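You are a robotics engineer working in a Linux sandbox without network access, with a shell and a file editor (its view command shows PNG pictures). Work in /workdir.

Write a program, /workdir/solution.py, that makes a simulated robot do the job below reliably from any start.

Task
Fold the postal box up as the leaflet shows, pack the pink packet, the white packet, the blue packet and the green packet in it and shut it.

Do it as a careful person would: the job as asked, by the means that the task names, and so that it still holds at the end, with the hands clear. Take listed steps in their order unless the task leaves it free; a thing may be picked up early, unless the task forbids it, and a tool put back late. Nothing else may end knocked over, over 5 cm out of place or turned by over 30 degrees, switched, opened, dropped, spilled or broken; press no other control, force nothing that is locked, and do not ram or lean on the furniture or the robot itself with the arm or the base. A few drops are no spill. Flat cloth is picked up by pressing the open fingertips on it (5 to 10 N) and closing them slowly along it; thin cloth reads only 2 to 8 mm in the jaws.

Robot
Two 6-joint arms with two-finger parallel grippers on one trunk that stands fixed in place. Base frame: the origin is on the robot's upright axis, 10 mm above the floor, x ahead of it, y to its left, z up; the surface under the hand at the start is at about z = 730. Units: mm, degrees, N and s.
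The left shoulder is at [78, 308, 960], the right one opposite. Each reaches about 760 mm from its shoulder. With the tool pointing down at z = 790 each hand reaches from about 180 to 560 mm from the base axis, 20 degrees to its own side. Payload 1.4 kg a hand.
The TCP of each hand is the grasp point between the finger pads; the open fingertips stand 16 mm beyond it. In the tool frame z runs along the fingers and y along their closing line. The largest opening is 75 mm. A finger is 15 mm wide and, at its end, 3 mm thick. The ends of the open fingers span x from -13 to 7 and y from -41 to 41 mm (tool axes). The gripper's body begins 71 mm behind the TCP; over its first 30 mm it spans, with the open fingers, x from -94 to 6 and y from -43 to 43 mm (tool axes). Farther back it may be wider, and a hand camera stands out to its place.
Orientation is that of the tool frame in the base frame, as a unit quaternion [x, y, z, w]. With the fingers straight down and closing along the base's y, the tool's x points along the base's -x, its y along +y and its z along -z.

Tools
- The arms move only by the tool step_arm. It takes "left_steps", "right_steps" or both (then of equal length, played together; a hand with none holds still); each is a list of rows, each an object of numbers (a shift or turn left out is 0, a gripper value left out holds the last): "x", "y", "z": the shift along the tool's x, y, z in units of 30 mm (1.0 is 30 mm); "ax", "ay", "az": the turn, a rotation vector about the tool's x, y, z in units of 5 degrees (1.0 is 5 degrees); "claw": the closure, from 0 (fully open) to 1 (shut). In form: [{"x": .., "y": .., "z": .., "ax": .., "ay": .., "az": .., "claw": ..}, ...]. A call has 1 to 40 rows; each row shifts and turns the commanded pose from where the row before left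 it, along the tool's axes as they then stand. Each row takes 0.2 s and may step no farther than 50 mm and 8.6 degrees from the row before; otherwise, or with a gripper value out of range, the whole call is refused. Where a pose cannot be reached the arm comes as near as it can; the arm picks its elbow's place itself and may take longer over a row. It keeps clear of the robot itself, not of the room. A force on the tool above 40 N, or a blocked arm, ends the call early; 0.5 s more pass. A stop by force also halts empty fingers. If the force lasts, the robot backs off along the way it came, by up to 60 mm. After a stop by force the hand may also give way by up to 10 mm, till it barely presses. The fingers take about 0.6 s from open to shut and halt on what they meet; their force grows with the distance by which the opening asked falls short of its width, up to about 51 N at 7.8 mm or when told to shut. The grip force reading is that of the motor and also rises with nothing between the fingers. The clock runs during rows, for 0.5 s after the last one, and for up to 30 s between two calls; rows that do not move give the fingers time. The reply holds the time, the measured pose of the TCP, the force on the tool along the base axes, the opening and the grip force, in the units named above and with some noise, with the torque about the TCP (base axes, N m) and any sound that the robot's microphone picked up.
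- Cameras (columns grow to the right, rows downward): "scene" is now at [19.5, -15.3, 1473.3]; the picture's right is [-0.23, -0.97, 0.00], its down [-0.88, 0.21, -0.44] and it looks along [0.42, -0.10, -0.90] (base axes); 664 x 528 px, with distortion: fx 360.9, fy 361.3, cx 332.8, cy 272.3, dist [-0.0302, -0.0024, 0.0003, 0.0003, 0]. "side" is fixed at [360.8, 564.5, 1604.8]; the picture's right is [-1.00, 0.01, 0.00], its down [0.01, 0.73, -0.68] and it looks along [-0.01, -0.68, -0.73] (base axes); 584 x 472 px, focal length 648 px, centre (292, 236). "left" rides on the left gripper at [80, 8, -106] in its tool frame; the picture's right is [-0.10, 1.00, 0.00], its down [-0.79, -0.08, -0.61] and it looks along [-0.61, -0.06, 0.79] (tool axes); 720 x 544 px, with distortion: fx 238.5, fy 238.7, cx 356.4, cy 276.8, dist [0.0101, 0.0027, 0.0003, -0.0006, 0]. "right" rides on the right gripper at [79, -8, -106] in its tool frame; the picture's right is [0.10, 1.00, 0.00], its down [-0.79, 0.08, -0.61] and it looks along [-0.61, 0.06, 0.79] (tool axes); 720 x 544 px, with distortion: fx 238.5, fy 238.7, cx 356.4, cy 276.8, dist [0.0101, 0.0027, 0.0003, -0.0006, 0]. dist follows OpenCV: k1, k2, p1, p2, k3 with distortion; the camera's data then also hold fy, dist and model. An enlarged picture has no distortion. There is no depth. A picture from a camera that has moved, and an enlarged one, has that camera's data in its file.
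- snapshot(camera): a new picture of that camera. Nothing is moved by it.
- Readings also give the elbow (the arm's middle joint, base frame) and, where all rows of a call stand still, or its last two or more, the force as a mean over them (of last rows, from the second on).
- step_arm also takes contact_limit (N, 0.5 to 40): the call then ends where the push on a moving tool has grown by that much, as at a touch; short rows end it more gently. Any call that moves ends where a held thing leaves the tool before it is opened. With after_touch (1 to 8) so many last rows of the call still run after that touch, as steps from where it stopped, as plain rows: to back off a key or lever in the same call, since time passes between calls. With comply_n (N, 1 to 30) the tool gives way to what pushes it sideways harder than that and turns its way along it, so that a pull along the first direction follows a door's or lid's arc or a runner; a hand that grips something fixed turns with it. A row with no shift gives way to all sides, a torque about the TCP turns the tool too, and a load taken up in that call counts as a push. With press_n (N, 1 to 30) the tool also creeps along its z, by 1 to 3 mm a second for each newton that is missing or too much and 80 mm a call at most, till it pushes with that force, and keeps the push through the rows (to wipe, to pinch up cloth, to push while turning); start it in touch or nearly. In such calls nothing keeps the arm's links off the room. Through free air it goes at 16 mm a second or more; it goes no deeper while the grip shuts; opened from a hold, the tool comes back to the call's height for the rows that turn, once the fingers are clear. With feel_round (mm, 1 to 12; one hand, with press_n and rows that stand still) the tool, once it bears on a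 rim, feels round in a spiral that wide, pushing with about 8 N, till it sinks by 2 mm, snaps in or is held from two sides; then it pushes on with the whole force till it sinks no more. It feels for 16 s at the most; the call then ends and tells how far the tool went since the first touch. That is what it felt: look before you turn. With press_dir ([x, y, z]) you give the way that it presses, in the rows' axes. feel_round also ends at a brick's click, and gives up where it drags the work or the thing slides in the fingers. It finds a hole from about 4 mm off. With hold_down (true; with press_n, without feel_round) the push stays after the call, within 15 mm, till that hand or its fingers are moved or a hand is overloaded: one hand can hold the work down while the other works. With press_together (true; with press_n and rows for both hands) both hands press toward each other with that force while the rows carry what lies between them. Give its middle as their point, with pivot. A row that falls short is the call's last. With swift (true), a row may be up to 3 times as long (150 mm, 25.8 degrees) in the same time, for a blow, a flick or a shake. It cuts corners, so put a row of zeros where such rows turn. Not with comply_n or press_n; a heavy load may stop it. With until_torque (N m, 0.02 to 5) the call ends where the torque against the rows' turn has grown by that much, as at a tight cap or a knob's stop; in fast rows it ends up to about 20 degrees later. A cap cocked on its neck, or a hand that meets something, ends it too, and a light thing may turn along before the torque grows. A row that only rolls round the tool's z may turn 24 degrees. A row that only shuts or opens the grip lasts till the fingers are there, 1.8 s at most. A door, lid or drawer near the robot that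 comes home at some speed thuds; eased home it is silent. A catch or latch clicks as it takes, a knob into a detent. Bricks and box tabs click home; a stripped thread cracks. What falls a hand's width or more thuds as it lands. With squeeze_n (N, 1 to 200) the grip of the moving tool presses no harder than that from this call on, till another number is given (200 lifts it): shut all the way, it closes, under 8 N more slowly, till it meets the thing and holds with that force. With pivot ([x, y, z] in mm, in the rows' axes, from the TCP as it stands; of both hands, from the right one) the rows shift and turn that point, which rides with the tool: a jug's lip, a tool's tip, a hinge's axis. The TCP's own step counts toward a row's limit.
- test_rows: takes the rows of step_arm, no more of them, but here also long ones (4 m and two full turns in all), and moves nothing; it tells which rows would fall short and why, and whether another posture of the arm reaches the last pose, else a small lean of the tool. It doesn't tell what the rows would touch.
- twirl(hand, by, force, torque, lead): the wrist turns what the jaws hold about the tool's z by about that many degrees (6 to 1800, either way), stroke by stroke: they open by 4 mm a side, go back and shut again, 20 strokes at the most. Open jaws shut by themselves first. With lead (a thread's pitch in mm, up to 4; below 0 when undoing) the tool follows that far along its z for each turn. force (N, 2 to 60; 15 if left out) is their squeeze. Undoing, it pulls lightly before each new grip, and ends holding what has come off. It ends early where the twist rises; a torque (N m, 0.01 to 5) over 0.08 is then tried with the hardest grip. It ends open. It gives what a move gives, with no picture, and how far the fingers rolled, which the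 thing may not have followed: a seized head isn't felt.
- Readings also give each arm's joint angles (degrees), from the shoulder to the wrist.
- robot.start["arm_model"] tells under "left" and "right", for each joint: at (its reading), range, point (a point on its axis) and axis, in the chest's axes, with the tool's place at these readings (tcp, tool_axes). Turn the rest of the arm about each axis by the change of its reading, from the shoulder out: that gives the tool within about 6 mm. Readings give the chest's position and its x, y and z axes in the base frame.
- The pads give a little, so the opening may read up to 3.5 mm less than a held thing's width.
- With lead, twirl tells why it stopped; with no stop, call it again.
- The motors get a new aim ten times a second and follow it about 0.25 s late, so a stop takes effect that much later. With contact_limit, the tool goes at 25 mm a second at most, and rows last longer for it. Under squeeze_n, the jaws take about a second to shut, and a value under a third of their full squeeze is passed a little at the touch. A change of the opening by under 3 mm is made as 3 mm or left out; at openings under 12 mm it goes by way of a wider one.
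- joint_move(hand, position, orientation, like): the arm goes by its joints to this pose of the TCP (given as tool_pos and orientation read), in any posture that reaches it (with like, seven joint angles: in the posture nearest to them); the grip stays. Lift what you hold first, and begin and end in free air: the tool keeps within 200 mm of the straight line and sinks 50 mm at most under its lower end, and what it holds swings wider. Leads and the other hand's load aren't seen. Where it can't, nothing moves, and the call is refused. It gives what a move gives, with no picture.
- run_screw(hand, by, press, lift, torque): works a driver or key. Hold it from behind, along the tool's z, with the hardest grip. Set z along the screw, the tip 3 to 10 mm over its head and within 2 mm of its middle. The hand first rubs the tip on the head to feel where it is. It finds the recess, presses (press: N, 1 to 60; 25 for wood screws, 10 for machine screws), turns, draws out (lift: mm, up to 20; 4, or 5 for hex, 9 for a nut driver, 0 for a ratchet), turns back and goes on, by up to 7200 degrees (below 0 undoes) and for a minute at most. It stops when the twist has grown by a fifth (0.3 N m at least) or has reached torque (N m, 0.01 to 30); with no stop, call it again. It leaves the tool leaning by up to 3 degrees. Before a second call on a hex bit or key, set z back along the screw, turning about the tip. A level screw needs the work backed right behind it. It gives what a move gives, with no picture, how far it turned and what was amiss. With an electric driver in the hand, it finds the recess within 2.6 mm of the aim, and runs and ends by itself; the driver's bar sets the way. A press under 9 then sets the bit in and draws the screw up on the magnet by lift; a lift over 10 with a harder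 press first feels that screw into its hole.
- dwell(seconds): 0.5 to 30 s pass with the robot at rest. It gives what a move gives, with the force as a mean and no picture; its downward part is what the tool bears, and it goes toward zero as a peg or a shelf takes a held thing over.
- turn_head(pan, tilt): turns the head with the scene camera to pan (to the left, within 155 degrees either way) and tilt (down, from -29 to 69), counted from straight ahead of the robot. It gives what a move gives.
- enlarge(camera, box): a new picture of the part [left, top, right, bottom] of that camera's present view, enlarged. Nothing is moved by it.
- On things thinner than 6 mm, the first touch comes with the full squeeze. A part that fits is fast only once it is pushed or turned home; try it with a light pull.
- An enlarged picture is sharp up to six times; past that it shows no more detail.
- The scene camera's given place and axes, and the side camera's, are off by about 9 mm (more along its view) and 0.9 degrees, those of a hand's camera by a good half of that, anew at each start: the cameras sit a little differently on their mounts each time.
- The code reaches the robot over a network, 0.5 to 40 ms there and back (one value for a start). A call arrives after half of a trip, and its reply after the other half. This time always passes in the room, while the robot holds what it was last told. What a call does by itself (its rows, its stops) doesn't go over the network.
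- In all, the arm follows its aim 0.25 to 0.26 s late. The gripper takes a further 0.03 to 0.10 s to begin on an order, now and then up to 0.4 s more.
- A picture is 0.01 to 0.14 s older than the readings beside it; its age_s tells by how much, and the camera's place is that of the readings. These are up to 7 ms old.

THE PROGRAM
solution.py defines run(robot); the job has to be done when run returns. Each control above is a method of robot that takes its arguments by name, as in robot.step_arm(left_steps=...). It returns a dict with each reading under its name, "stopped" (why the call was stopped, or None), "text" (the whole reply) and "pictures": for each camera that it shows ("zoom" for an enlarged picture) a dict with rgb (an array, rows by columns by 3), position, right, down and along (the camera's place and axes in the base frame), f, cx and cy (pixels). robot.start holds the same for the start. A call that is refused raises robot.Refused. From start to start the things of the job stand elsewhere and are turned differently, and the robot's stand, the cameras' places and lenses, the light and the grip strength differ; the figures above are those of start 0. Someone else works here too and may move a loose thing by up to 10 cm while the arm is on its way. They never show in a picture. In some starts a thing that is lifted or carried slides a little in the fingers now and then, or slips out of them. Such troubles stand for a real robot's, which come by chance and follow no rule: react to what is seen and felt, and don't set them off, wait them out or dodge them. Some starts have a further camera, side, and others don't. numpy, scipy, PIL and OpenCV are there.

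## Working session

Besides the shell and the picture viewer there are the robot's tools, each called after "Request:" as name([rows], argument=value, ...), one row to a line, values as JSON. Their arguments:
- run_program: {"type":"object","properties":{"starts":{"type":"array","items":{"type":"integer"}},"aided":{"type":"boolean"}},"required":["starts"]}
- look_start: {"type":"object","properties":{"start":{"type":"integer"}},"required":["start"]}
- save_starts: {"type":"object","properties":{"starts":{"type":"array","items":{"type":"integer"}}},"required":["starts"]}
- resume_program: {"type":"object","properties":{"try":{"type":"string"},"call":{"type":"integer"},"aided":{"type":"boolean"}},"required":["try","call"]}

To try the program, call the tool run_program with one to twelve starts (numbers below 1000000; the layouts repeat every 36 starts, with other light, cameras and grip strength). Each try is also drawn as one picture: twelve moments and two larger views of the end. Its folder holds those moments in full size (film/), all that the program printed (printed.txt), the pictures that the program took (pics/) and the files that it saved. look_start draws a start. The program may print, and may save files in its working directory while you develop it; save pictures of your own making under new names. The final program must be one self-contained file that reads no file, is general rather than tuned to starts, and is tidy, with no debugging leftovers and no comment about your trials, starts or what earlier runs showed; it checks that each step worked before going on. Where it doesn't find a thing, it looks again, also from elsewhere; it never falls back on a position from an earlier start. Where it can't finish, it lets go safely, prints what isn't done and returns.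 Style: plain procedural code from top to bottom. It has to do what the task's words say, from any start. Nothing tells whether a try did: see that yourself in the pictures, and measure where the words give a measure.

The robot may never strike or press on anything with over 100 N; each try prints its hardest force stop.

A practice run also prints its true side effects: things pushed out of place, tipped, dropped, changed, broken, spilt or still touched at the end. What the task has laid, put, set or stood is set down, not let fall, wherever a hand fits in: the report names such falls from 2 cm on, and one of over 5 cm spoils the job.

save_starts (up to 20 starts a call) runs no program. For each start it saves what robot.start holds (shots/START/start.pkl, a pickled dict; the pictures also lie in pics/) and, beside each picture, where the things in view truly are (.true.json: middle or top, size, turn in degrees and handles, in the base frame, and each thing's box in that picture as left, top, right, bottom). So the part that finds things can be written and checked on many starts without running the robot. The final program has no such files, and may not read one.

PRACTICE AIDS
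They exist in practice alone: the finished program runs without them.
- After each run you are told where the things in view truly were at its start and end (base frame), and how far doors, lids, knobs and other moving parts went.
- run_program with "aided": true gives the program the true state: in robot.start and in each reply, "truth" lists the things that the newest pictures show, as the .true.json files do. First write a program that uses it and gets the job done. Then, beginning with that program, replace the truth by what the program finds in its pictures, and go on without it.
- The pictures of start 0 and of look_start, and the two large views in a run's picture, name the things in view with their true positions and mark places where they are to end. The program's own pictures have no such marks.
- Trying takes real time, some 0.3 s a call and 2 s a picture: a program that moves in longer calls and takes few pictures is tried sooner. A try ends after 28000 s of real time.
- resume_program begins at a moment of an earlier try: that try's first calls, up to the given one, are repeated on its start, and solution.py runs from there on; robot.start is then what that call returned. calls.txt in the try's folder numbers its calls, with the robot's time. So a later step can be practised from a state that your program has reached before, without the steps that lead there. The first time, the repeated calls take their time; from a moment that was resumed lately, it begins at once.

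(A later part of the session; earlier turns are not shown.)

```bash
cd /workdir && cat src/d_move.py src/e_room.py
```

```text
# ---------------------------------------------------------------- moving

def read_tcp(reply, hand):
    m = shift(reply[hand + "_tool_pos"])
    m[:3, :3] = Rotation.from_quat(reply[hand + "_orientation"]).as_matrix()
    return m


def take_readings(reply):
    """Note joint angles (sharpened by the finer position reading) and openings."""
    S["reply"] = reply
    for hand in SIDE:
        q = np.delete(reply[hand + "_joint angles"], 2)
        places = (foot(hand) @ arm_frames(hand, q + np.vstack([np.zeros(6), 0.01 * np.eye(6)]))[-1])[:, :3, 3]
        slope = (places[1:] - places[0]).T / 0.01
        miss = reply[hand + "_tool_pos"] - places[0]
        S["q"][hand] = q + slope.T @ np.linalg.solve(slope @ slope.T + 2 * np.eye(3), miss)
        S["width"][hand] = reply[hand + "_width"]


def step_row(a, b):
    x = unmotion(inv(a) @ b) / [30, 30, 30, 5, 5, 5]
    return dict(zip(("x", "y", "z", "ax", "ay", "az"), map(float, x)))


def play(hand, path, jaws=None, carrying=False, **options):
    """Send a hand along a list of joint aims, one row each. False if it was stopped on the way."""
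    poses = [S["aim"][hand]]
    for tcp in foot(hand) @ arm_frames(hand, path)[-1]:
        poses += between(poses[-1], tcp, 45, 8)
    grips = [{}] * len(poses)
    if jaws is not None:
        widths = np.interp(np.linspace(0, 1, len(poses)), np.linspace(0, 1, np.size(jaws)), np.ravel(jaws))
        grips = [{"claw": float(np.clip(1 - width / 75, 0, 1))} for width in widths]
    todo = list(zip(poses, grips))[1:]
    resumed = 0
    while todo:
        todo[:1] = [(pose, todo[0][1]) for pose in between(S["aim"][hand], todo[0][0], 46, 8.2)]
        part = todo[:40]
        starts = [S["aim"][hand]] + [pose for pose, _ in part]
        rows = [{**step_row(start, pose), **grip} for start, (pose, grip) in zip(starts, part)]
        reply = S["robot"].step_arm(**{hand + "_steps": rows}, **options)
        take_readings(reply)
        if not reply["stopped"] and "out of reach" not in reply["text"]:
            S["aim"][hand], todo = part[-1][0], todo[40:]
            continue
        log("STOPPED", reply["stopped"])
        S["aim"] = {arm: read_tcp(reply, arm) for arm in SIDE}
        S["unsure"] = set(SIDE)
        # Card that stops touching both fingers also ends a call; that is no reason to give up.
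        left_at = re.search(r"row (\d+).*left the tool", reply["stopped"] or "")
        resumed += 1
        if carrying or not left_at or resumed > 4:
            return False
        todo = todo[min(int(left_at.group(1)), len(part)) - 1:]
    return True


def aimed_joints(hand):
    return arm_joints(hand, inv(foot(hand)) @ S["aim"][hand])


def aimed_tip(hand):
    return tip_pose(hand, aimed_joints(hand))


# The joints are springs with friction: N m per degree, and degrees that each trails its aim.
STIFFNESS = np.array([1.4, 1.4, 1.4, 0.175, 0.175, 0.175])
TRAIL = np.array([0.25, 0.8, 0.7, 0.45, 0.5, 0.45])
MOST_LEAD = np.array([4, 4, 4, 12, 12, 4])


def force_lead(hand, q, force, spot=(0, 0, 0)):
    """How far the aims must lead joint angles q for the hand to push with force at that spot of it."""
    tips = tip_pose(hand, q[:, None] + np.vstack([np.zeros(6), 0.01 * np.eye(6)]))
    places = tips[..., :3, 3] + (tips[..., :3, :3] * np.reshape(spot, (-1, 1, 1, 3))).sum(-1)
    levers = (places[:, 1:] - places[:, :1]) / np.radians(0.01) / 1000
    return (levers * np.reshape(force, (-1, 1, 3))).sum(-1) / STIFFNESS


def follow(hand, path, force=(0, 0, 0), spot=(0, 0, 0), lead=0.0, **options):
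    """Take the joints along path, making up for friction, with the fingertips pushing with force."""
    path = np.asarray(path)
    change = np.diff(np.vstack([S["want"][hand], path]), axis=0)
    change[0] = path[0] - S["q"][hand]
    aims = path + TRAIL * np.tanh(change / 0.08) + force_lead(hand, path, force, spot) + lead
    if len(aims) == 1:
        aims = np.nan_to_num(np.linspace(aimed_joints(hand) - aims[0], 0, 4)[1:]) + aims
    S["want"][hand] = path[-1]
    done = play(hand, np.clip(aims, JOINT_LOW + 0.5, JOINT_HIGH - 0.5), **options)
    if not done:
        S["want"][hand] = S["q"][hand]
    return done


def slide(hand, tips, step=10.0, force=(0, 0, 0), **options):
    """Take the fingertips in straight lines through the given poses, step mm a row."""
    poses = [tip_pose(hand, S["want"][hand])]
    for tip in np.reshape(tips, (-1, 4, 4)):
        poses += between(poses[-1], tip, step, min(6.0, step))
    path = tip_joints(hand, poses[1:])
    path = path[np.isfinite(path).all(1)]
    return len(path) > 0 and follow(hand, path, force, **options)


def set_jaws(hand, width, squeeze_n=200):
    row = {"claw": float(np.clip(1 - width / 75, 0, 1))}
    take_readings(S["robot"].step_arm(**{hand + "_steps": [row, {}]}, squeeze_n=squeeze_n))
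# ---------------------------------------------------------------- room to move

# The robot as balls: (link, x, y, z, radius) for the arm, (x, y, z, radius) from the fingertips for the hand.
ARM_BALLS = [(1, 0, 0, 20, 50), (1, 0, 0, 105, 45), (1, 0, 0, 185, 45), (1, 0, 0, 264, 58), (2, 50, 0, 55, 52),
             (2, 115, 0, 60, 40), (2, 180, 0, 60, 38), (2, 245, 0, 60, 46), (3, 37, 0, 25, 40),
             (3, 74, 0, 60, 42), (3, 74, 0, 0, 38)]
PALM_BALLS = np.array([(-44, 0, -150, 31), (-44, 0, -122, 31), (-83, 0, -118, 18),
                       (10, 0, -138, 14), (45, 0, -138, 16), (87, 0, -136, 26)]
                      + [(x, y, -95, 19) for x in (-80, -44, -7) for y in (-30, 0, 30)], float)
BODY = len(ARM_BALLS) + len(PALM_BALLS)


def list_finger_balls():
    balls = []
    for depth in (1, 7, 14, 22, 31, 41, 52, 64, 76):
        radius = np.interp(depth, (0, 28, 70), (1, 3, 12))
        back = np.interp(depth, (0, 48, 60, 68), (-5, -48, -65, -92)) + radius
        for x in np.linspace(7 - radius, back, int((7 - radius - back) / (7 + radius)) + 2):
            balls += [(x, radius, -depth, radius), (x, -radius, -depth, radius)]
    return np.array(balls)


FINGER_BALLS = list_finger_balls()
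OUTER_BALLS = np.r_[3:BODY, BODY + np.flatnonzero(np.isin(FINGER_BALLS[:, 2], (-1, -41, -76)))]
PARKED = np.array([-45, 10, 80, 80, 90, 0.0])


def placed(pose, balls):
    centres = balls[..., :3] @ np.swapaxes(pose[..., :3, :3], -1, -2) + pose[..., None, :3, 3]
    return np.concatenate([centres, np.broadcast_to(balls[..., 3:], centres.shape[:-1] + (1,))], -1)


def finger_balls(width):
    return FINGER_BALLS + np.sign(FINGER_BALLS) * [0, 0.5, 0, 0] * np.asarray(width, float)[..., None, None]


def robot_balls(hand, q, width):
    """All balls of one arm, in the table frame: the first BODY of them are not fingers."""
    frames = true_frames(hand, q)
    tip = frames[-1] @ TIP
    return np.concatenate([placed(frames[ball[0]], np.array([ball[1:]], float)) for ball in ARM_BALLS]
                          + [placed(tip, PALM_BALLS), placed(tip, finger_balls(width))], -2)


def block_gaps(balls, pose, half):
    """Distance of each ball from a block with that middle pose and those half sizes."""
    beyond = np.abs((balls[..., :3] - pose[..., None, :3, 3]) @ pose[..., :3, :3]) - half
    outside = np.maximum(beyond, 0)
    return np.sqrt((outside * outside).sum(-1)) + np.minimum(beyond.max(-1), 0) - balls[..., 3]


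def ball_gaps(balls, others):
    """Distance of each ball from the nearest of the others."""
    others = others.reshape(-1, 4)
    gaps = cdist(balls.reshape(-1, 4)[:, :3], others[:, :3]) - others[:, 3]
    return gaps.min(1).reshape(balls.shape[:-1]) - balls[..., 3]


def trunk_blocks():
    """The robot's shoulder plate and the mast of its head."""
    return [(shift(40, 0, 830 - S["table_z"]), (120, 430, 30)), (shift(-30, 0, 1200 - S["table_z"]), (50, 40, 350))]


def panel_blocks(box, folds):
    blocks = {}
    for name, pose in panel_poses(box, folds).items():
        outline = np.array(PANELS[name][3])
        low, high = outline.min(0), outline.max(0)
        blocks[name] = (pose @ shift(*(low + high) / 2, CARD / 2), np.r_[(high - low) / 2, CARD / 2])
    return blocks


def work_blocks(box=None, folds=None):
    """The box's panels and the packets, as they are or as they would be."""
    blocks = panel_blocks(S["box"] if box is None else box, {**S["folds"], **(folds or {})})
    for name, pose in S["packets"].items():
        blocks[name] = (pose @ shift(0, 0, PACKETS[name][2] / 2), np.array(PACKETS[name]) / 2)
    return blocks


def spare_room(balls, blocks, touch=()):
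    """Millimetres to spare for each pose of an arm. Its fingers may meet what touch names."""
    near = balls[..., 4:, :]
    own = norm(balls[..., 11:, None, :3] - balls[..., None, :3, :3], axis=-1).min(-1) - balls[..., 11:, 3] - 55
    spare = [own.min(-1)] + [block_gaps(near, *block).min(-1) - 8 for block in trunk_blocks() + S["obstacles"]]
    gaps = {name: block_gaps(near, *block) for name, block in blocks.items()}
    gaps["table"] = near[..., 2] - near[..., 3]
    for name, gap in gaps.items():
        spare.append(1.5 * gap[..., :BODY - 4].min(-1) - 3)
        if name not in touch:
            spare.append(3 * gap[..., BODY - 4:].min(-1) - 3)
    return np.min(spare, axis=0)


def joint_line(a, b, step):
    return np.linspace(a, b, int(np.abs((b - a) * [1, 1, 1, 0.7, 0.6, 0.6]).max() / step) + 2)


def find_way(hand, goal, bulk=0.0):
    """Joint waypoints that take an arm to goal through free air, or None. Its load stands out by bulk."""
    blocks, other = work_blocks(), OTHER[hand]
    others = robot_balls(other, np.array([S["q"][other], aimed_joints(other)]), S["width"][other])

    def spare(path):
        balls = robot_balls(hand, path, S["width"][hand])
        balls[:, BODY:BODY + 8, 3] += bulk
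        return np.minimum(spare_room(balls, blocks), ball_gaps(balls, others).min(-1) - 15)

    def free(a, b):
        path = joint_line(a, b, 1.5)
        from_ends = np.abs(path[:, None] - ends).max(-1)
        return (spare(path) > np.minimum((at_ends - 2 + 0.7 * from_ends).min(-1), 18)).all()

    ends = np.array([S["q"][hand], goal])
    at_ends = spare(ends)
    if free(*ends):
        return [goal]
    rng = np.random.default_rng(0)
    trees = [[ends[0]]], [[ends[1]]]
    for k in range(400):
        grown, facing = trees[k % 2], trees[1 - k % 2]
        branch = grown[rng.integers(len(grown))]
        q = branch[-1] + rng.uniform(0.3, 1.5) * rng.normal([0, -10, -6, 8, 0, 0], [8, 6, 8, 12, 8, 12])
        if joint_room(q) > 2 and q[1] > -35 and free(branch[-1], q):
            grown.append(branch + [q])
            for rest in sorted(facing, key=lambda way: norm(way[-1] - q))[:2] + facing[-1:]:
                if free(q, rest[-1]):
                    return (grown[-1] + rest[::-1])[::1 - 2 * (k % 2)][1:]
    return None


def travel(hand, goal, bulk=0.0):
    """Take an arm to joint angles goal through free air."""
    for _ in range(3):
        way = find_way(hand, goal, bulk)
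        if way is None:
            break
        way = [S["q"][hand]] + way
        if follow(hand, np.vstack([joint_line(a, b, 5)[1:] for a, b in zip(way, way[1:])])):
            return
    raise GiveUp(f"the {hand} arm finds no free way")


def park(*hands):
    for hand in hands:
        if np.abs(S["want"][hand] - PARKED).max() > 1:
            travel(hand, PARKED)
        if hand in S["unsure"]:
            # A stop leaves the commanded pose only roughly known; a joint move sets it anew.
            S["aim"][hand] = aim = foot(hand) @ arm_frames(hand, PARKED)[-1]
            take_readings(S["robot"].joint_move(hand=hand, position=aim[:3, 3].tolist(), like=np.insert(PARKED, 2, 0).tolist(),
                                                orientation=Rotation.from_matrix(aim[:3, :3]).as_quat().tolist()))
            S["unsure"].remove(hand)


# A move is a dict: hand, tips (fingertip poses in the box frame, the first in free air), widths,
# forces (box frame), touch, cost, and the folds or box poses that it brings about on the way.

def make_move(hand, tips, widths, touch, cost, forces=(0, 0, 0), **more):
    return dict(hand=hand, tips=np.array(tips), widths=np.broadcast_to(widths, len(tips)), touch=touch, cost=cost,
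                forces=np.broadcast_to(forces, (len(tips), 3)), **more)


def within_reach(moves):
    """The moves that the joints allow, the most promising first."""
    found = []
    for hand in SIDE:
        own = [move for move in moves if move["hand"] == hand]
        if own:
            paths = tip_joints(hand, S["box"] @ np.concatenate([move["tips"] for move in own]))
            for move, path in zip(own, np.split(paths, np.cumsum([len(move["tips"]) for move in own]))):
                room = joint_room(path).min()
                if room > 2 and np.abs(np.diff(path, axis=0)).max() < 100:
                    found.append({**move, "path": path, "score": min(2 * room, 30) - move["cost"]})
    return sorted(found, key=lambda move: -move["score"])


def measure_room(move):
    """Note in move the room that it takes, and give the millimetres that it has to spare."""
    hand, path = move["hand"], move["path"]
    aims = path + force_lead(hand, path, move["forces"] @ S["box"][:3, :3].T)
    balls, aimed = robot_balls(hand, path, move["widths"]), robot_balls(hand, aims, move["widths"])
    move["balls"] = np.concatenate([balls, aimed[np.abs(aims - path).max(1) > 1]])[:, OUTER_BALLS]
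    blocks = work_blocks(S["box"] @ move.get("boxes", np.eye(4)), move.get("folds"))
    return min(spare_room(balls, blocks, move["touch"]).min(), 30,
               block_gaps(aimed[:, 4:], *trunk_blocks()[0]).min() - 8,
               10 * np.minimum(aims - JOINT_LOW - [0, 0, 15, 0, 5, 0], JOINT_HIGH - [0, 0, 0, 0, 5, 0] - aims).min())


def choose(moves, holds=None):
    """The best move, with the best of the holds for the other hand under "hold". None if nothing fits."""
    best, best_score = None, -np.inf
    holds_of = {}
    for move in within_reach(moves)[:400]:
        if move["score"] + 30 <= best_score + 3:
            break
        spare, other = measure_room(move), OTHER[move["hand"]]
        if spare <= 0 or move["score"] + spare <= best_score:
            continue
        if holds is None:
            best, best_score = move, move["score"] + spare
            continue
        if other not in holds_of:
            rated = [(measure_room(hold), hold) for hold in within_reach([h for h in holds if h["hand"] == other])]
            holds_of[other] = [pair for pair in rated if pair[0] > 0]
        for hold_spare, hold in holds_of[other]:
            score = move["score"] + hold["score"] - 30
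            if score + min(spare, hold_spare) > best_score:
                both = min(spare, hold_spare, ball_gaps(hold["balls"][1:], move["balls"]).min() - 15)
                if both > 0 and score + both > best_score:
                    best, best_score = {**move, "hold": hold}, score + both
    return best and {**best, "score": best_score}


def begin_move(move):
    """Bring the hand, with the right opening, to the move's first pose."""
    hand = move["hand"]
    if abs(S["width"][hand] - move["widths"][0]) > 2:
        set_jaws(hand, move["widths"][0])
    goal = tip_joints(hand, S["box"] @ move["tips"][0])
    travel(hand, goal if joint_room(goal) > -3 else move["path"][0])


def go_through(move, first, last, step=4.0, **options):
    """Play the move's poses first to last, with its forces, step mm a row."""
    tips, forces, widths = [], [], []
    for i in range(first, last + 1):
        part = between(move["tips"][max(i - 1, 0)], move["tips"][i], step, min(step, 6))
        tips += part
        forces += list(np.linspace(move["forces"][max(i - 1, 0)], move["forces"][i], len(part) + 1)[1:])
        widths += list(np.linspace(move["widths"][max(i - 1, 0)], move["widths"][i], len(part) + 1)[1:])
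    path = tip_joints(move["hand"], S["box"] @ np.array(tips))
    if not np.isfinite(path).all():
        return False
    options.setdefault("jaws", widths)
    return follow(move["hand"], path, np.array(forces) @ S["box"][:3, :3].T,
                  np.outer(widths, (0, move.get("finger", 0) / 2, 0)), **options)
```

```bash
cd /workdir && head -c 29000 src/h_fold.py
```

```text
# ---------------------------------------------------------------- folding

def pointing(heading, lean=0.0):
    """Fingers down, camera toward heading, leaning by lean within the fingers' own plane (positive:
    the camera rises). The lower corner of the fingertips lies at the origin."""
    return turn(2, heading) @ turn(1, -lean) @ turn(0, 180) @ shift(np.interp(lean, (-4, 4), (-6, 4)), 0, 0)


def floor_holds(places, press=16.0, folds=None):
    """Ways to hold the box down with the shut fingertips on flat card."""
    holds = []
    for hand, (x, y), heading, lean, roll in product(SIDE, places, range(0, 360, 30), (-40, -20, 0, 20), (-35, -18, 0, 18, 35)):
        tip = shift(x, y, CARD) @ turn(2, heading) @ turn(0, roll) @ pointing(0, lean)
        holds.append(make_move(hand, [shift(0, 0, 65) @ tip, shift(0, 0, 8) @ tip, tip, tip], 0,
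                               ("table", "floor", "back", "lid"), np.hypot(lean + 10, roll) * press / 60,
                               [(0, 0, 0)] * 3 + [(0, 0, -press)], folds=folds))
    return holds


def stop_holds(end, folds):
    """Ways to set the shut fingertips against the front (end = 1) or back (-1) wall, from outside."""
    holds = []
    for hand, y, lie in product(SIDE, (0, -25, 25), LIES):
        if end * lie[0, 2] < -0.4:
            edges = carry(lie, FINGER_EDGES)
            off = -(end * edges[edges[:, 2] < 14, 0]).min()
            tip = shift(end * (93.1 + off), y, 36) @ lie
            holds.append(make_move(hand, [shift(45 * end, 0, 45) @ tip, shift(12 * end, 0, 0) @ tip, tip, tip], 0, LID,
                                   off + abs(y) / 4, [(0, 0, 0)] * 3 + [(-0.4 * end, 0, 0)], folds=folds, lead=0.0))
    return holds


def take_hold(hold):
    begin_move(hold)
    return go_through(hold, 1, 1, 12) and go_through(hold, 2, 2, 2.5) and go_through(hold, 3, 3)


def leave_hold(hold):
    slide(hold["hand"], tip_pose(hold["hand"]))
    slide(hold["hand"], S["box"] @ hold["tips"][0], 10)


def wall_grips(names, places=(0, -45, 45), leans=(-35, -20, -5, 10), out=22):
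    """(name, fingertip pose, cost) for each way to take one of those standing panels from above."""
    return [(name, crease_frame(name) @ shift(along, out, 3.4 * (name == "front")) @ turn(0, -90)
             @ pointing(heading, lean), abs(lean + 5) / 4 + abs(along) / 15)
            for name, along, heading, lean in product(names, places, (0, 180), leans)]


def tow_moves(names, way):
    """Take a standing panel and lead the box through the poses of way (counted from where it is)."""
    boxes = np.array([EYE, EYE, *way, way[-1]])
    lifts = shift(np.outer([55, *[0] * (len(boxes) - 2), 55], (0, 0, 1)))
    return [make_move(hand, lifts @ boxes @ grip, 36, FRONT + (name,), cost, boxes=boxes)
            for hand, (name, grip, cost) in product(SIDE, wall_grips(names))]


def tow(move):
    hand, last = move["hand"], len(move["tips"]) - 1
    park(OTHER[hand])
    begin_move(move)
    if go_through(move, 1, 1, 8):
        set_jaws(hand, 0, squeeze_n=25)
        go_through(move, 2, last - 1, 5, jaws=0)
    set_jaws(hand, 36, squeeze_n=200)
    slide(hand, shift(0, 0, 55) @ tip_pose(hand))
    S["box"] = S["box"] @ move["boxes"][-1]


def panel_length(name):
    return carry(inv(CREASES[name]), np.c_[PANELS[name][3], np.zeros(len(PANELS[name][3]))])[:, 1].max()


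def span_moves(name, inside, rows, press, places):
    """Moves in which one fingertip bears on the flat card, inside mm from a crease, and the other finger works
    the panel from outside. A row: roll of the hand about that fingertip, opening, and the panel's angle."""
    rolls, widths, angles = np.array([rows[0]] * 3 + rows + [rows[-1]], float).T
    crease = crease_frame(name, {name: 0})
    lifts = shift(np.outer([60, 7, *[0] * len(rows), 5, 55], (0, 0, 1)))
    spans = lifts @ turn(0, rolls) @ shift(np.outer(widths / 2, (0, 1, 0)))
    forces = [(0, 0, 0)] * 3 + [(0, 0, -press)] * (len(rows) - 1) + [(0, 0, 0)] * 2
    moves = []
    for hand, along, heading, lean in product(SIDE, places, (0, 180), (-30, -18, -8, -1, 16, 30)):
        bearing, lie = crease @ shift(along, -inside, CARD / 2), pointing(heading, lean)
        moves.append(make_move(hand, bearing @ spans @ lie, widths, ("table", PANELS[name][0], name, "front"),
                               abs(lean) / 4 + abs(along) / 15, forces, finger=0.8 * np.cos(np.radians(heading)),
                               folds={name: angles}, bearing=bearing, lie=lie, rolls=rolls))
    return moves


def lift_moves(name, roll, places):
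    """Close the jaws on the edge of a panel that lies low, and roll the hand inward."""
    start, length = S["folds"][name], panel_length(name)
    across = length * np.cos(np.radians(start))
    inside = 12 if start < 10 else 61 - across
    span = inside + across
    rows = [(-2, 75, start), (-2, span, start), (roll / 2, span - 5, start + 0.8 * roll), (roll, across, start + 12 + roll),
            (0, span + 8, start + 20)]
    return span_moves(name, inside, rows, 25 if start < 15 else 20, places)


def nip_moves(name, end, places):
    """Nip a standing panel down toward the card that it hangs on."""
    start, length = S["folds"][name], panel_length(name)
    inside, out = min(length + 9, 64 - length * np.cos(np.radians(start))), 0.62 * length
    angles = np.linspace(start, min(end, np.interp(inside - length, (-12, 0, 6), (120, 150, 180))), 10)
    edge, tip = ((r - 1.5j) * np.exp(1j * np.radians(angles)) + inside - 1.5j for r in (length, out))
    rolls = np.radians(np.clip(np.degrees(np.angle(tip)), -2, np.clip(0.8 * (angles - 55), -2, 36)))
    widths = np.maximum((tip * np.exp(-1j * rolls)).real, (edge * np.exp(-1j * rolls)).real)
    rows = list(zip(np.degrees(rolls), widths, angles))
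    rest = max(start, 0.6 * (angles[-1] - 13))
    return span_moves(name, inside, [(rows[0][0], 75, start)] + rows + [(25, 40, rest + 30), (15, 70, rest)], 17, places)


def land(move):
    """Set the fingertips down on their place and press. Where they come down amiss, do it again."""
    hand, goal = move["hand"], S["box"] @ move["tips"][2]
    begin_move(move)
    move["offset"] = np.zeros(3)
    for _ in range(4):
        slide(hand, shift(move["offset"] + (0, 0, 10)) @ goal, 12)
        slide(hand, shift(move["offset"] - (0, 0, 4)) @ goal, 2.5)
        miss = (tip_pose(hand) - goal)[:3, 3] * (1, 1, 0)
        log("land", S["box"][:3, :3].T @ (tip_pose(hand) - goal)[:3, 3])
        if norm(miss) < 4:
            break
        move["offset"] -= 0.7 * miss
    forces = np.outer((0.1, 0.25, 0.45, 0.7, 1), S["box"][:3, :3] @ move["forces"][3])
    return follow(hand, [tip_joints(hand, shift(move["offset"]) @ goal)] * 5, forces,
                  (0, move.get("finger", 0) * move["widths"][3] / 2, 0))


def span_to(move, roll, width, inward=0.0, share=1.0, rows=3, **options):
    """Roll the hand about its bearing fingertip, and shift it to suit that opening."""
    hand, bearing = move["hand"], shift(move["offset"]) @ S["box"] @ move["bearing"]
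    goal = tip_joints(hand, bearing @ turn(0, roll) @ shift(0, width / 2, 0) @ move["lie"])
    load = np.r_[bearing[:3, :3] @ (0, -inward, move["forces"][3][2]), 0, share * np.sign(move["finger"]) * width / 2, 0]
    loads, move["load"] = np.linspace(move.get("load", load), load, rows + 1)[1:], load
    ok = np.isfinite(goal).all() and follow(hand, np.linspace(S["want"][hand], goal, rows + 1)[1:], loads[:, :3], loads[:, 3:], **options)
    spantrace(move, roll, width)
    return ok


def leave_span(move):
    """Let the panel spring back while the fingertip still bears on the card, then rise."""
    hand = move["hand"]
    span_to(move, move["rolls"][-1], move["widths"][-1], rows=8, jaws=(S["width"][hand], move["widths"][-1]), squeeze_n=200)
    follow(hand, np.linspace(aimed_joints(hand), S["q"][hand], 4)[1:])
    slide(hand, S["box"] @ move["tips"][-2:], 8)


def lift(move):
    hand, press = move["hand"], -move["forces"][3][2]
    log("lift", hand, move["score"], move["path"][3])
    park(*SIDE)
    if land(move):
        span_to(move, -2, move["widths"][4], 1, 0.75, 5, jaws=(75, move["widths"][4] - 6), squeeze_n=press)
        span_to(move, -2, S["width"][hand], 0.3 * press, 0.9, 5, jaws=25)
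        for roll in (1, 6, *np.linspace(15, move["rolls"].max(), 4)):
            inward, share = 0.3 * press - roll / 15, min(1 + roll / 60, 1.2)
            if S["width"][hand] < 28 or not span_to(move, roll, S["width"][hand], inward, share, 5, jaws=25):
                break
    leave_span(move)


def nip(move):
    hand = move["hand"]
    log("nip", hand, move["score"], move["path"][3])
    park(*SIDE)
    if land(move):
        for roll, width in zip(move["rolls"][4:-3], move["widths"][4:-3]):
            if not span_to(move, roll, width, 3, np.interp(width, (25, 40), (0, 0.8)), jaws=(S["width"][hand], width - 1), squeeze_n=20):
                break
    leave_span(move)


def list_finger_edges():
    """Points along the four long edges of the shut fingers."""
    depth = np.r_[0:30:1.5, 30:71:4]
    half = np.interp(depth, (0, 28, 70), (2, 6, 24))
    back = np.interp(depth, (0, 48, 60, 68), (-5, -48, -65, -92))
    return np.vstack([np.c_[x + 0 * depth, y, -depth] for x in (7, back) for y in (half, -half)])


FINGER_EDGES = list_finger_edges()
LIES = np.array([turn(2, toward) @ turn(1, tilt) @ turn(2, spin - toward) @ turn(0, 180)
                 for tilt, every in ((0, 360), (18, 60), (35, 30), (50, 30), (65, 30))
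                 for toward in range(0, 360, every) for spin in range(0, 360, 30)])


def crease_moment(name, degrees):
    """Rough moment (N mm) with which a crease resists being bent on to that angle."""
    length = np.ptp(carry(inv(CREASES[name]), np.c_[PANELS[name][3], np.zeros(len(PANELS[name][3]))])[:, 0])
    rest = S["folds"][name]
    return 1.14 * length * np.clip((degrees - rest) / (19 + 0.52 * rest), 0, 1)


def push_moves(name, folds, pushes, spots, shares=(0,), touch=()):
    """Push on a panel's outer face with the shut fingertips while the folds go through the given angles.
    A spot is counted along and out from the crease; the hand turns by a share of what the panel turns."""
    frames = crease_frame(name, folds)
    count = len(frames)
    corners = carry(inv(CREASES[name]), np.c_[PANELS[name][3], np.zeros(len(PANELS[name][3]))])
    low, high = corners.min(0), corners.max(0)
    forces = np.vstack([np.zeros((2, 3)), np.reshape(pushes, (-1, 1)) * frames[:, :3, 2], np.zeros((2, 3))])
    padded = {key: np.r_[angles[0], angles[0], angles, angles[-1], angles[-1]] for key, angles in folds.items()}
    moves = []
    for share, (along, out) in product(shares, spots):
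        spins = [motion(np.r_[0, 0, 0, share * unmotion(frame @ inv(frames[count // 2]))[3:]]) for frame in frames]
        lies = np.array(spins) @ LIES[:, None]
        lies = lies[lies[:, :, 2, 2].max(1) < 0]
        x, y, z = np.moveaxis(np.swapaxes(frames[:, :3, :3], 1, 2) @ lies[..., :3, :3] @ FINGER_EDGES.T, -2, 0)
        out = np.reshape(out, (-1, 1))
        over = (x + along > low[0]) & (x + along < high[0]) & (y + out > low[1]) & (y + out < high[1])
        off = np.where(over, z, 0).max(-1)
        tips = shift((frames @ (along, 0, -CARD / 2, 1))[:, :3] + out * frames[:, :3, 1] - off[..., None] * frames[:, :3, 2]) @ lies
        backward = unit(-frames[0, :3, 2] * (1, 1, frames[0, 2, 2] < 0) - 0.5 * tips[:, 0, :3, 2] * (1, 1, 0))
        before = shift((12 + 14 * max(frames[0, 2, 2], 0)) * backward) @ tips[:, 0]
        after = shift(-15 * frames[-1, :3, 2]) @ tips[:, -1] @ shift(0, 0, -10)
        tips = np.concatenate([np.stack([shift(0, 0, 25) @ before @ shift(0, 0, -25), before], 1), tips,
                               np.stack([after, shift(0, 0, 30) @ after @ shift(0, 0, -25)], 1)], 1)
        sunk = np.maximum(1.5 - (tips[..., 2, :3] @ FINGER_EDGES.T).min(-1) - tips[..., 2, 3], 0)
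        tips[..., 2, 3] += sunk
        across = norm(np.cross(tips[..., :3, 2], forces), axis=-1).max(1)
        costs = 1.5 * off.max(1) + 2 * across + 3 * sunk.max(1) + abs(along - spots[0][0]) / 15
        moves += [make_move(hand, tip, 0, ("table", name, *touch), cost, forces, folds=padded)
                  for tip, cost, worst in zip(tips, costs, off.max(1)) if worst < 18 for hand in SIDE]
    return moves


def bear_through(move, first, last, jaws=None, floating=()):
    """Play poses one at a time, adding to the aims what the joints were held back by."""
    hand, hold = move["hand"], move.get("hold")
    lead, braced, misses = np.zeros(6), np.zeros(3), [0]
    for i in list(range(first, last + 1)) + [last]:
        brace = -0.6 * move["forces"][i] * (1, 1, 0)
        if hold:
            place = S["want"][hold["hand"]]
            yielded = "lead" in hold and norm((tip_pose(hold["hand"]) - tip_pose(hold["hand"], place))[:3, 3]) > 2.5
            if yielded:
                hold["lead"] = np.clip(hold["lead"] + 0.8 * (place - S["q"][hold["hand"]]), -MOST_LEAD, MOST_LEAD)
            if yielded or norm(brace - braced) > 0.6 + 0.05 * norm(hold["forces"][-1]):
                braced = brace
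                follow(hold["hand"], [place], S["box"][:3, :3] @ (hold["forces"][-1] + brace), lead=hold.get("lead", 0.0))
        path = tip_joints(hand, S["box"] @ move["tips"][i:i + 1])
        if not follow(hand, path, S["box"][:3, :3] @ move["forces"][i], lead=lead, jaws=move["widths"][i] if jaws is None else jaws):
            return False
        if i in floating:
            rise = tip_pose(hand)[2, 3] - move["tips"][i][2, 3]
            path = tip_joints(hand, shift(0, 0, rise) @ S["box"] @ move["tips"][i:i + 1])
        lead = np.clip(lead + 0.8 * (path[0] - S["q"][hand]), -MOST_LEAD, MOST_LEAD)
        trace(move, i)
        misses.append(norm((tip_pose(hand) - tip_pose(hand, path[0]))[:3, 3]))
        if min(misses[-2:]) > 13:
            return False
    return True


def push(moves, holds, leaving=2):
    move = choose(moves, holds)
    if move is None:
        return False
    hand, hold = move["hand"], move.get("hold")
    log("push", hand, move["score"], move["cost"], move["path"][2], move["path"][-3], move["tips"][2][:3, 2], move["tips"][2][:3, 0])
    park(*SIDE)
    if hold:
        take_hold(hold)
    begin_move(move)
    last = len(move["tips"]) - 1 - leaving
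    if go_through(move, 1, 1, 10):
        bear_through(move, 2, last)
    tell("pushed")
    go_through(move, last + 1, last + leaving, 6)
    if hold:
        leave_hold(hold)
    return True


FRONT = ("table", "front", "top", "inner", "left front ear", "right front ear")


def front_moves(rows):
    """Moves across the front wall. A row: x, z and tilt of the hand, opening, push along x and z, three folds."""
    x, z, tilt, width, fx, fz, front, top, inner = np.array(rows, float).T
    spans = shift(np.c_[x, 0 * x, z]) @ turn(1, tilt)
    return [make_move(hand, shift(0, along, 0) @ spans @ pointing(heading, lean), width, FRONT,
                      abs(lean) / 3 + abs(along) / 5, np.c_[fx, 0 * x, fz],
                      folds={"front": front, "top": top, "inner": inner})
            for hand, along, heading, lean in product(SIDE, (0, -22, 22), (90, -90), (-25, -12, 0, 12, 25))]


def on_inner_wall(front, top, inner, out):
    return carry(crease_frame("inner", {"front": front, "top": top, "inner": inner}), (0, out, -CARD / 2))[[0, 2]]


def moved(row, x, z):
    return (row[0] + x, row[1] + z, row[2], row[3], 0, 0, *row[6:])


def stand_moves():
    """Push the inner wall up by its edge and right over, while the front wall stays down."""
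    rows = []
    now = [S["folds"][name] for name in ("front", "top", "inner")]
    steps = (3, 17, 8, 5), (5, 26, 13, 5.5), (5, 38, 16, 5), (4, 52, 16, 4), (2, 68, 14, 3.5)
    for *folds, push in [(*now, 0)] + [step for step in steps if sum(step[:3]) > min(sum(now) + 6, 80)]:
        x, z = on_inner_wall(*folds, 46.2)
        rows.append((x + 2, max(z - 9, 1), 0, 0, -push, 0, *folds))
    for *folds, fx, fz in ((0, 86, 14, -4, -2), (0, 104, 14, -3.5, -3), (0, 118, 17, -3, -5), (0, 120, 33, -2, -6),
                           (0, 120, 50, -1, -6), (0, 120, 68, 0, -6)):
        x, z = on_inner_wall(*folds, 37)
        rows.append((x + 2, z, 0, 0, fx, fz, *folds))
    back = [(*on_inner_wall(*folds, 37) + (4, 3), 0, 0, 0, 0, *folds)
            for folds in ((0, 100, 55), (0, 80, 45), (0, 62, 32), (0, 45, 25))]
    return front_moves([moved(rows[0], 12, 50), moved(rows[0], 9, 3), *rows, *back, moved(back[-1], 10, 45)])


def raise_moves():
    """Grip the standing inner wall and draw the front wall up by it."""
    now = [S["folds"][name] for name in ("front", "top", "inner")]
    edge, root = on_inner_wall(*now, 46.2), on_inner_wall(*now, -5)
    rows = [((edge[0] + root[0]) / 2, z, 0, 40, 0, 0, *now) for z in (edge[1] + 35, root[1] + 20)]
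    for front in np.linspace(now[0], 70, 6):
        top, inner, a = 60 - 0.35 * front, 30 - 0.35 * front, np.radians(front)
        pull = 6 * (front > now[0])
        rows.append((*on_inner_wall(front, top, inner, 14) - (1.5, 0), -0.3 * front, 3,
                     -pull * np.sin(a), pull * np.cos(a), front, top, inner))
    return front_moves(rows + [(125, 56, -5, 3, 0, 0, 45, 40, 10), (122, 115, 0, 45, 0, 0, 38, 50, 20)])


def raise_front(move):
    hand = move["hand"]
    begin_move(move)
    if go_through(move, 1, 1, 6) and go_through(move, 2, 2, 2):
        set_jaws(hand, 0)
        st(hand)
        bear_through(move, 3, 7, jaws=0)
        go_through(move, 8, 8, jaws=0)
    set_jaws(hand, 45)
    go_through(move, 9, 9, 8)


def span_row(outer, tilt, width, *rest):
    """A row of front_moves from the place of the outer fingertip."""
    a = np.radians(tilt)
    return (outer[0] - width / 2 * np.cos(a), outer[1] + width / 2 * np.sin(a), tilt, width, *rest)


def roll_moves():
    """The outer finger stands the front wall up and stays there; the other rolls the inner wall down."""
    now = [S["folds"][name] for name in ("front", "top", "inner")]
    rows = [span_row((93.1 + 48 * np.cos(np.radians(front)), 28), 0, 75, -push, 0, front, *now[1:])
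            for front, push in zip(np.linspace(now[0], 82, 4), (0, 2, 3.5, 4.5))]
    rows += [span_row((96, 30), tilt, width, -7, 0, 84, *now[1:]) for tilt, width in ((20, 75), (40, 75), (44, 48))]
    for *folds, out, height, fx, fz in ((86, 32, 68, 28, 30, -5, -1), (88, 32, 88, 28, 30, -3, -4),
                                        (89, 35, 105, 28, 30, -2, -4)):
        outer = (93.1 + height * np.cos(np.radians(folds[0])), height)
        x, z = on_inner_wall(*folds, out) - outer
        rows.append(span_row(outer, np.degrees(np.arctan2(z, -x)), np.hypot(x, z), fx, fz, *folds))
    for tilt, width, fx, fz, top in S['plan']:
        rows.append(span_row((93.1, 26), tilt, width, fx, fz, 90, top, 180 - tilt - top))
    rows = [moved(rows[0], 10, 55), moved(rows[0], 10, 0)] + rows
    return front_moves(rows + [(88, 20, 0, 32, 0, 0, 90, 90, 90), (88, 110, 0, 32, 0, 0, 90, 90, 90)])


def hoist_moves(end):
    """Grip the standing flap and swing the lid with the back wall off the table, keeping both taut."""
    back, lid, flap = (S["folds"][name] for name in ("back", "lid", "flap"))
    backs = np.r_[back, np.linspace(back, end, 6), [0.35 * end] * 2]
    lids = np.maximum(lid, (0, 0, 5, 8, 10, 10, 10, 0, 0))
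    moves = []
    for share in (0.6, 0.4, 0.25):
        flaps = np.r_[(flap - (1 - share) * (backs - back + lids - lid))[:-2], [flap + 4] * 2]
        folds = {"back": backs, "lid": lids, "flap": flaps}
        carried = crease_frame("flap", folds) @ inv(crease_frame("flap"))
        pulls = turn(1, backs + lids)[:, :3, :3] @ (-3.5, 0, 1.8) * np.c_[[0, 0, 0.6, 1, 1, 1, 1, 0, 0]]
        for hand, (_, grip, cost) in product(SIDE, wall_grips(["flap"], (0, -30, 30), (-20, -5, 10, 25), 20)):
            tips = carried @ grip
            tips[[0, -1]] = tips[[0, -1]] @ shift(0, 0, -45)
            moves.append(make_move(hand, tips, 36, ("flap",), cost + 40 * (0.6 - share), pulls, folds=folds, name=share))
    return moves


def hoist(move):
    hand = move["hand"]
    park(*SIDE)
    take_hold(move["hold"])
    begin_move(move)
    if go_through(move, 1, 1, 6):
        set_jaws(hand, 0, squeeze_n=20)
        bear_through(move, 2, 6, jaws=0)
        go_through(move, 7, 7, 8, jaws=0)
    set_jaws(hand, 36)
    go_through(move, 8, 8, 8)
    leave_hold(move["hold"])


LID = ("table", "lid", "flap", "back", "front", "top", "inner")


def swing_moves():
    """Push the lid up from behind and on until it hangs over the box."""
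    back, lid = S["folds"]["back"], S["folds"]["lid"]
    folds = {"back": np.r_[np.linspace(back, 90, 7), [90] * 7], "lid": np.r_[lid, [max(lid, 12)] * 6, np.linspace(20, 62, 7)]}
    outs = np.interp(folds["back"] + folds["lid"], (75, 125), (155, 90))
    return push_moves("lid", folds, np.r_[0, 240 / outs[1:]], [(0, outs), (-25, outs), (25, outs)], (0, 0.2), ("flap",))


def tuck_moves():
    """One fingertip of the open hand holds the lid down while the other bends the flap in behind the front wall.
    A step: the lid's angle, that other fingertip's place along and under the lid, and the push on the lid."""
    steps = [(50, 205, 24, 0), (61, 205, 24, 0), (68, 205, 24, 1.6), (68, 188, 24, 1.6), (68, 180, 24, 1.6), (68, 173, 24, 1.6),
             (69, 167, 24, 1.6), (73, 167, 24, 2), (77, 167, 23, 2), (80.5, 168, 21, 2), (82, 178, 17, 3), (84, 190, 6, 4),
             (87, 200, -3, 5), (90, 210, -6, 7), (90, 210, -6, 14), (90, 210, -6, 0), (60, 210, -6, 0)]
    lid, along, under, down = np.array(steps).T
    flap = np.maximum(np.degrees(np.arctan2(under, along - 174.4)), S["folds"]["flap"])
    frames = crease_frame("lid", {"back": 90, "lid": lid})
    slope = np.arcsin((under + CARD / 2) / 74)
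    middles = (frames @ np.c_[0 * lid, along - 37 * np.cos(slope), under - 37 * np.sin(slope), 1 + 0 * lid][..., None])[:, :3, 0]
    spans = shift(middles) @ turn(1, np.degrees(slope) + 90 - np.r_[68, 68, lid[2:-1], 90])
    forces = frames[:, :3, 2] * down[:, None] - frames[:, :3, 1] * (crease_moment("flap", flap) / 27 * (lid < 81))[:, None]
    return [make_move(hand, shift(0, side, 0) @ spans @ pointing(heading, lean), 75, LID, abs(lean) / 3 + abs(side) / 5, forces,
                      folds={"back": 90 + 0 * lid, "lid": np.r_[62, 62, lid[2:-1], 90], "flap": flap})
            for hand, side, heading, lean in product(SIDE, (0, -25, 25), (90, -90), (-25, -12, 0, 12, 25))]
```

```bash
cd /workdir && cat src/i_pack.py; cat dev/o; cat dev/dry.py; ls dev runs | tr '\n' ' '; tail -n 30 runs/061_start25/o.txt
```

```text
# ---------------------------------------------------------------- the packets

SLOTS = [flat_pose(x, y, 90) for x in (-46, 24) for y in (-44, 44)]


def carry_moves(name, goals):
    """Take a packet by its long sides and set it down at one of the goals (box frame)."""
    start = inv(S["box"]) @ S["packets"][name]
    width = PACKETS[name][1]
    moves = []
    for heading, lean, roll, skew in product((0, 180), (-42, -28, -14, 0, 15, 30), (0, -14, 14), (0, -18, 18)):
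        grip = shift(0, 0, 4 + abs(roll) * 0.55) @ turn(0, roll) @ pointing(heading, lean) @ shift(lean / 8, 0, 0)
        grip[2, 3] -= lean / 8 * np.sin(np.radians(lean))
        take = start @ turn(2, skew) @ grip
        for hand, goal, flip in product(SIDE, goals, (0, 180)):
            put = goal @ turn(2, flip) @ grip
            tips = shift(np.outer((50, 0, 85, 85, 0, 0, 70), (0, 0, 1))) @ np.array([take] * 3 + [put] * 4)
            moves.append(make_move(hand, tips, (75, 75, width, width, width, width + 14, width + 14), ("table", "floor", name),
                                   abs(lean + 5) / 4 + abs(roll) + abs(skew) * 0.8, goal=goal, name=name))
    return moves


def carry_packet(move):
    hand, name = move["hand"], move["name"]
    park(OTHER[hand])
    begin_move(move)
    go_through(move, 1, 1, 8)
    st(hand)
    set_jaws(hand, 0, squeeze_n=6)
    st(hand)
    go_through(move, 2, 2, 10, jaws=0, carrying=True)
    del S["packets"][name]
    travel(hand, move["path"][3], 28)
    st(hand)
    go_through(move, 4, 4, 8, jaws=0, carrying=True)
    st(hand)
    set_jaws(hand, move["widths"][5])
    go_through(move, 6, 6, 10)
    S["packets"][name] = S["box"] @ move["goal"]
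#!/bin/bash
d=$(ls -dv /workdir/runs/* | tail -1); echo $d; grep -v -e "TEXT.*out of reach" -e "land " $d/o.txt | sed 's/front 90 top 7. inner 10.//; s/RS 89 RFE 90//; s/LS 89 LFE 90//; s/(the readings.*//; s/; the commanded.*//' | cut -c1-${1:-135}
# dry run of solution.py against a kinematic stand-in (no physics, no pictures)
import os,sys,time
src=open('/workdir/solution.py').read()
os.makedirs('/tmp/dry',exist_ok=True);os.chdir('/tmp/dry')
exec(src)
class Fake:
    Refused=RuntimeError
    start={'truth':[]}
    def __init__(s): s.p=None
    def rep(s):
        if s.p is None: s.p={h:foot(h)@arm_frames(h,S['q'][h])[-1] for h in SIDE};s.w=dict(S['width'])
        r={'stopped':None,'text':'','truth':[],'pictures':{}}
        for h in SIDE:
            q=arm_joints(h,inv(foot(h))@s.p[h]);assert np.isfinite(q).all(),'unreachable'
            r.update({h+'_tool_pos':s.p[h][:3,3],h+'_orientation':Rotation.from_matrix(s.p[h][:3,:3]).as_quat(),h+'_joint angles':np.insert(q,2,0),h+'_width':s.w[h],h+'_finger_force':0,h+'_ft_force':np.zeros(3)})
        return r
    def step_arm(s,**k):
        s.rep()
        for h in SIDE:
            rows=k.get(h+'_steps') or []
            assert len(rows)<=40
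            for r in rows:
                if 'claw' in r: s.w[h]=max(75*(1-r['claw']),2.3)
            if rows: s.p[h]=foot(h)@arm_frames(h,S['want'][h])[-1]
        return s.rep()
    def __getattr__(s,n): return lambda **k:s.rep()
t=time.time()
try: run(Fake())
finally: print(open('o.txt').read()[-int(sys.argv[1]) if len(sys.argv)>1 else -1500:],'dry time',round(time.time()-t,1))
dev: a.png b.png base0.py c.png cal25.pkl cal25b.pkl dry.py exp.py h_fold_hook.py harness.py hinges.py kin0.py m0.png m1.png m2.png mont.py o ortho.py rect.py summ.py t.py t2.py t3.py vis0.py  runs: 003_start20 004_start20 005_start20 006_start25 007_start25 008_start25 009_start25 010_start25 011_start25 012_start25 013_start25 014_start25 015_start25 016_start25 017_start25 018_start25 019_start25 020_start25 021_start25 022_start25 023_start25 024_start25 025_start25 026_start25 027_start25 028_start25 029_start25 030_start25 031_start25 032_start25 033_start25 034_start25 035_start25 036_start25 037_start25 038_start25 039_start25 040_start25 041_start25 042_start25 043_start25 044_start25 045_start25 046_start25 047_start25 048_start25 049_start25 050_start25 051_start25 052_start25 053_start25 054_start25 055_start25 056_start25 057_start25 058_start25 059_start25 060_start25 061_start25 [1044] 4 back 50/58 lid 12/2  | err -1 -1 2 | F 1 1 -1 w 0 37 | box -3 1 -0 0
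[1045] 5 back 60/67 lid 12/3  | err -1 -0 -5 | F 2 1 -2 w 0 37 | box -3 1 -0 0
[1046] 6 back 70/76 lid 12/4  | err -2 -0 -1 | F 4 0 -4 w 0 37 | box -3 1 -0 0
[1047] 7 back 80/86 lid 12/6  | err 2 -3 -1 | F 3 0 -3 w 0 38 | box -2 0 -0 0
[1048] 8 back 90/90 lid 12/12  | err -1 -0 0 | F 4 0 -3 w 0 37 | box -2 0 -0 0
[1049] 9 back 90/90 lid 20/19  | err -2 2 -1 | F 3 0 -3 w 0 36 | box -2 0 -0 0
[1050] 10 back 90/90 lid 27/28  | err 2 1 3 | F 3 0 -4 w 0 37 | box -1 1 -0 0
[1051] 11 back 90/90 lid 34/35  | err 4 -1 4 | F 2 0 -4 w 0 37 | box -2 0 -0 0
[1052] 12 back 90/90 lid 41/42  | err 0 -1 -0 | F 2 1 -5 w 0 37 | box -2 0 -0 0
[1053] 13 back 90/90 lid 48/49  | err -2 -0 -2 | F 1 1 -4 w 0 37 | box -2 0 -0 0
[1054] 14 back 90/90 lid 55/56  | err -2 -0 -2 | F 2 1 -4 w 0 37 | box -2 0 -0 0
[1055] 15 back 90/90 lid 62/63  | err -2 0 -2 | F 1 1 -3 w 0 38 | box -2 0 -0 0
[1056] 15 back 90/90 lid 62/63  | err -2 -0 -2 | F 1 0 -0 w 0 37 | box -2 0 -0 0
[1057] CHECKPOINT swung
[1060]  ([414.0, 43.0, 736.0], 72.0, 0) front 90 top 77 inner 102 back 90 lid 63 flap 57 RBE 90 RW 91 LBE 90 LW 89
[1060] 56.0
[1063] 1 back 90/90 lid 62/70 flap 57/57  | err 1 -1 1 | F -0 -0 -1 w 74 0 | box 1 0 -0 0
[1064] 2 back 90/90 lid 68/75 flap 57/57  | err 4 1 -6 | F 0 -0 -2 w 74 0 | box -0 1 1 0
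[1065] 2 back 90/90 lid 68/75 flap 57/57  | err 2 1 -2 | F -0 -0 1 w 74 0 | box -0 1 1 0
[1066] 59.2
[1070] CHECKPOINT backed
[1071] 3 back 90/90 lid 68/77 flap 60/79  | err 7 1 -8 | F -2 0 -1 w 74 1 | box -0 0 -0 0
[1073] 4 back 90/87 lid 68/78 flap 77/101  | err 0 1 -2 | F -4 0 -0 w 74 1 | box -0 0 -0 0
[1075] 5 back 90/86 lid 68/80 flap 93/120  | err -3 3 -3 | F -5 1 -0 w 75 2 | box 1 0 1 0
[1077] 6 back 90/80 lid 69/60 flap 107/72  | err -23 10 5 | F -1 0 1 w 74 0 | box 8 2 1 0
[1078] 7 back 90/82 lid 73/61 flap 107/67  | err -15 7 9 | F 1 -1 -2 w 74 0 | box 10 0 1 0
[1079] CHECKPOINT pressed
[1081]  ([441.0, 110.0, 736.0], 74.0, 0) top 77 inner 102 back 68 lid 52 flap 64 RS 89 RBE 88 RW 90 LBE 88 LW 89
[1084]  ([441.0, 110.0, 736.0], 74.0, 0) top 77 inner 102 back 68 lid 52 flap 64 RS 89 RBE 88 RW 90 LBE 88 LW 89
[1088]  ([441.0, 110.0, 736.0], 74.0, 0) 
```

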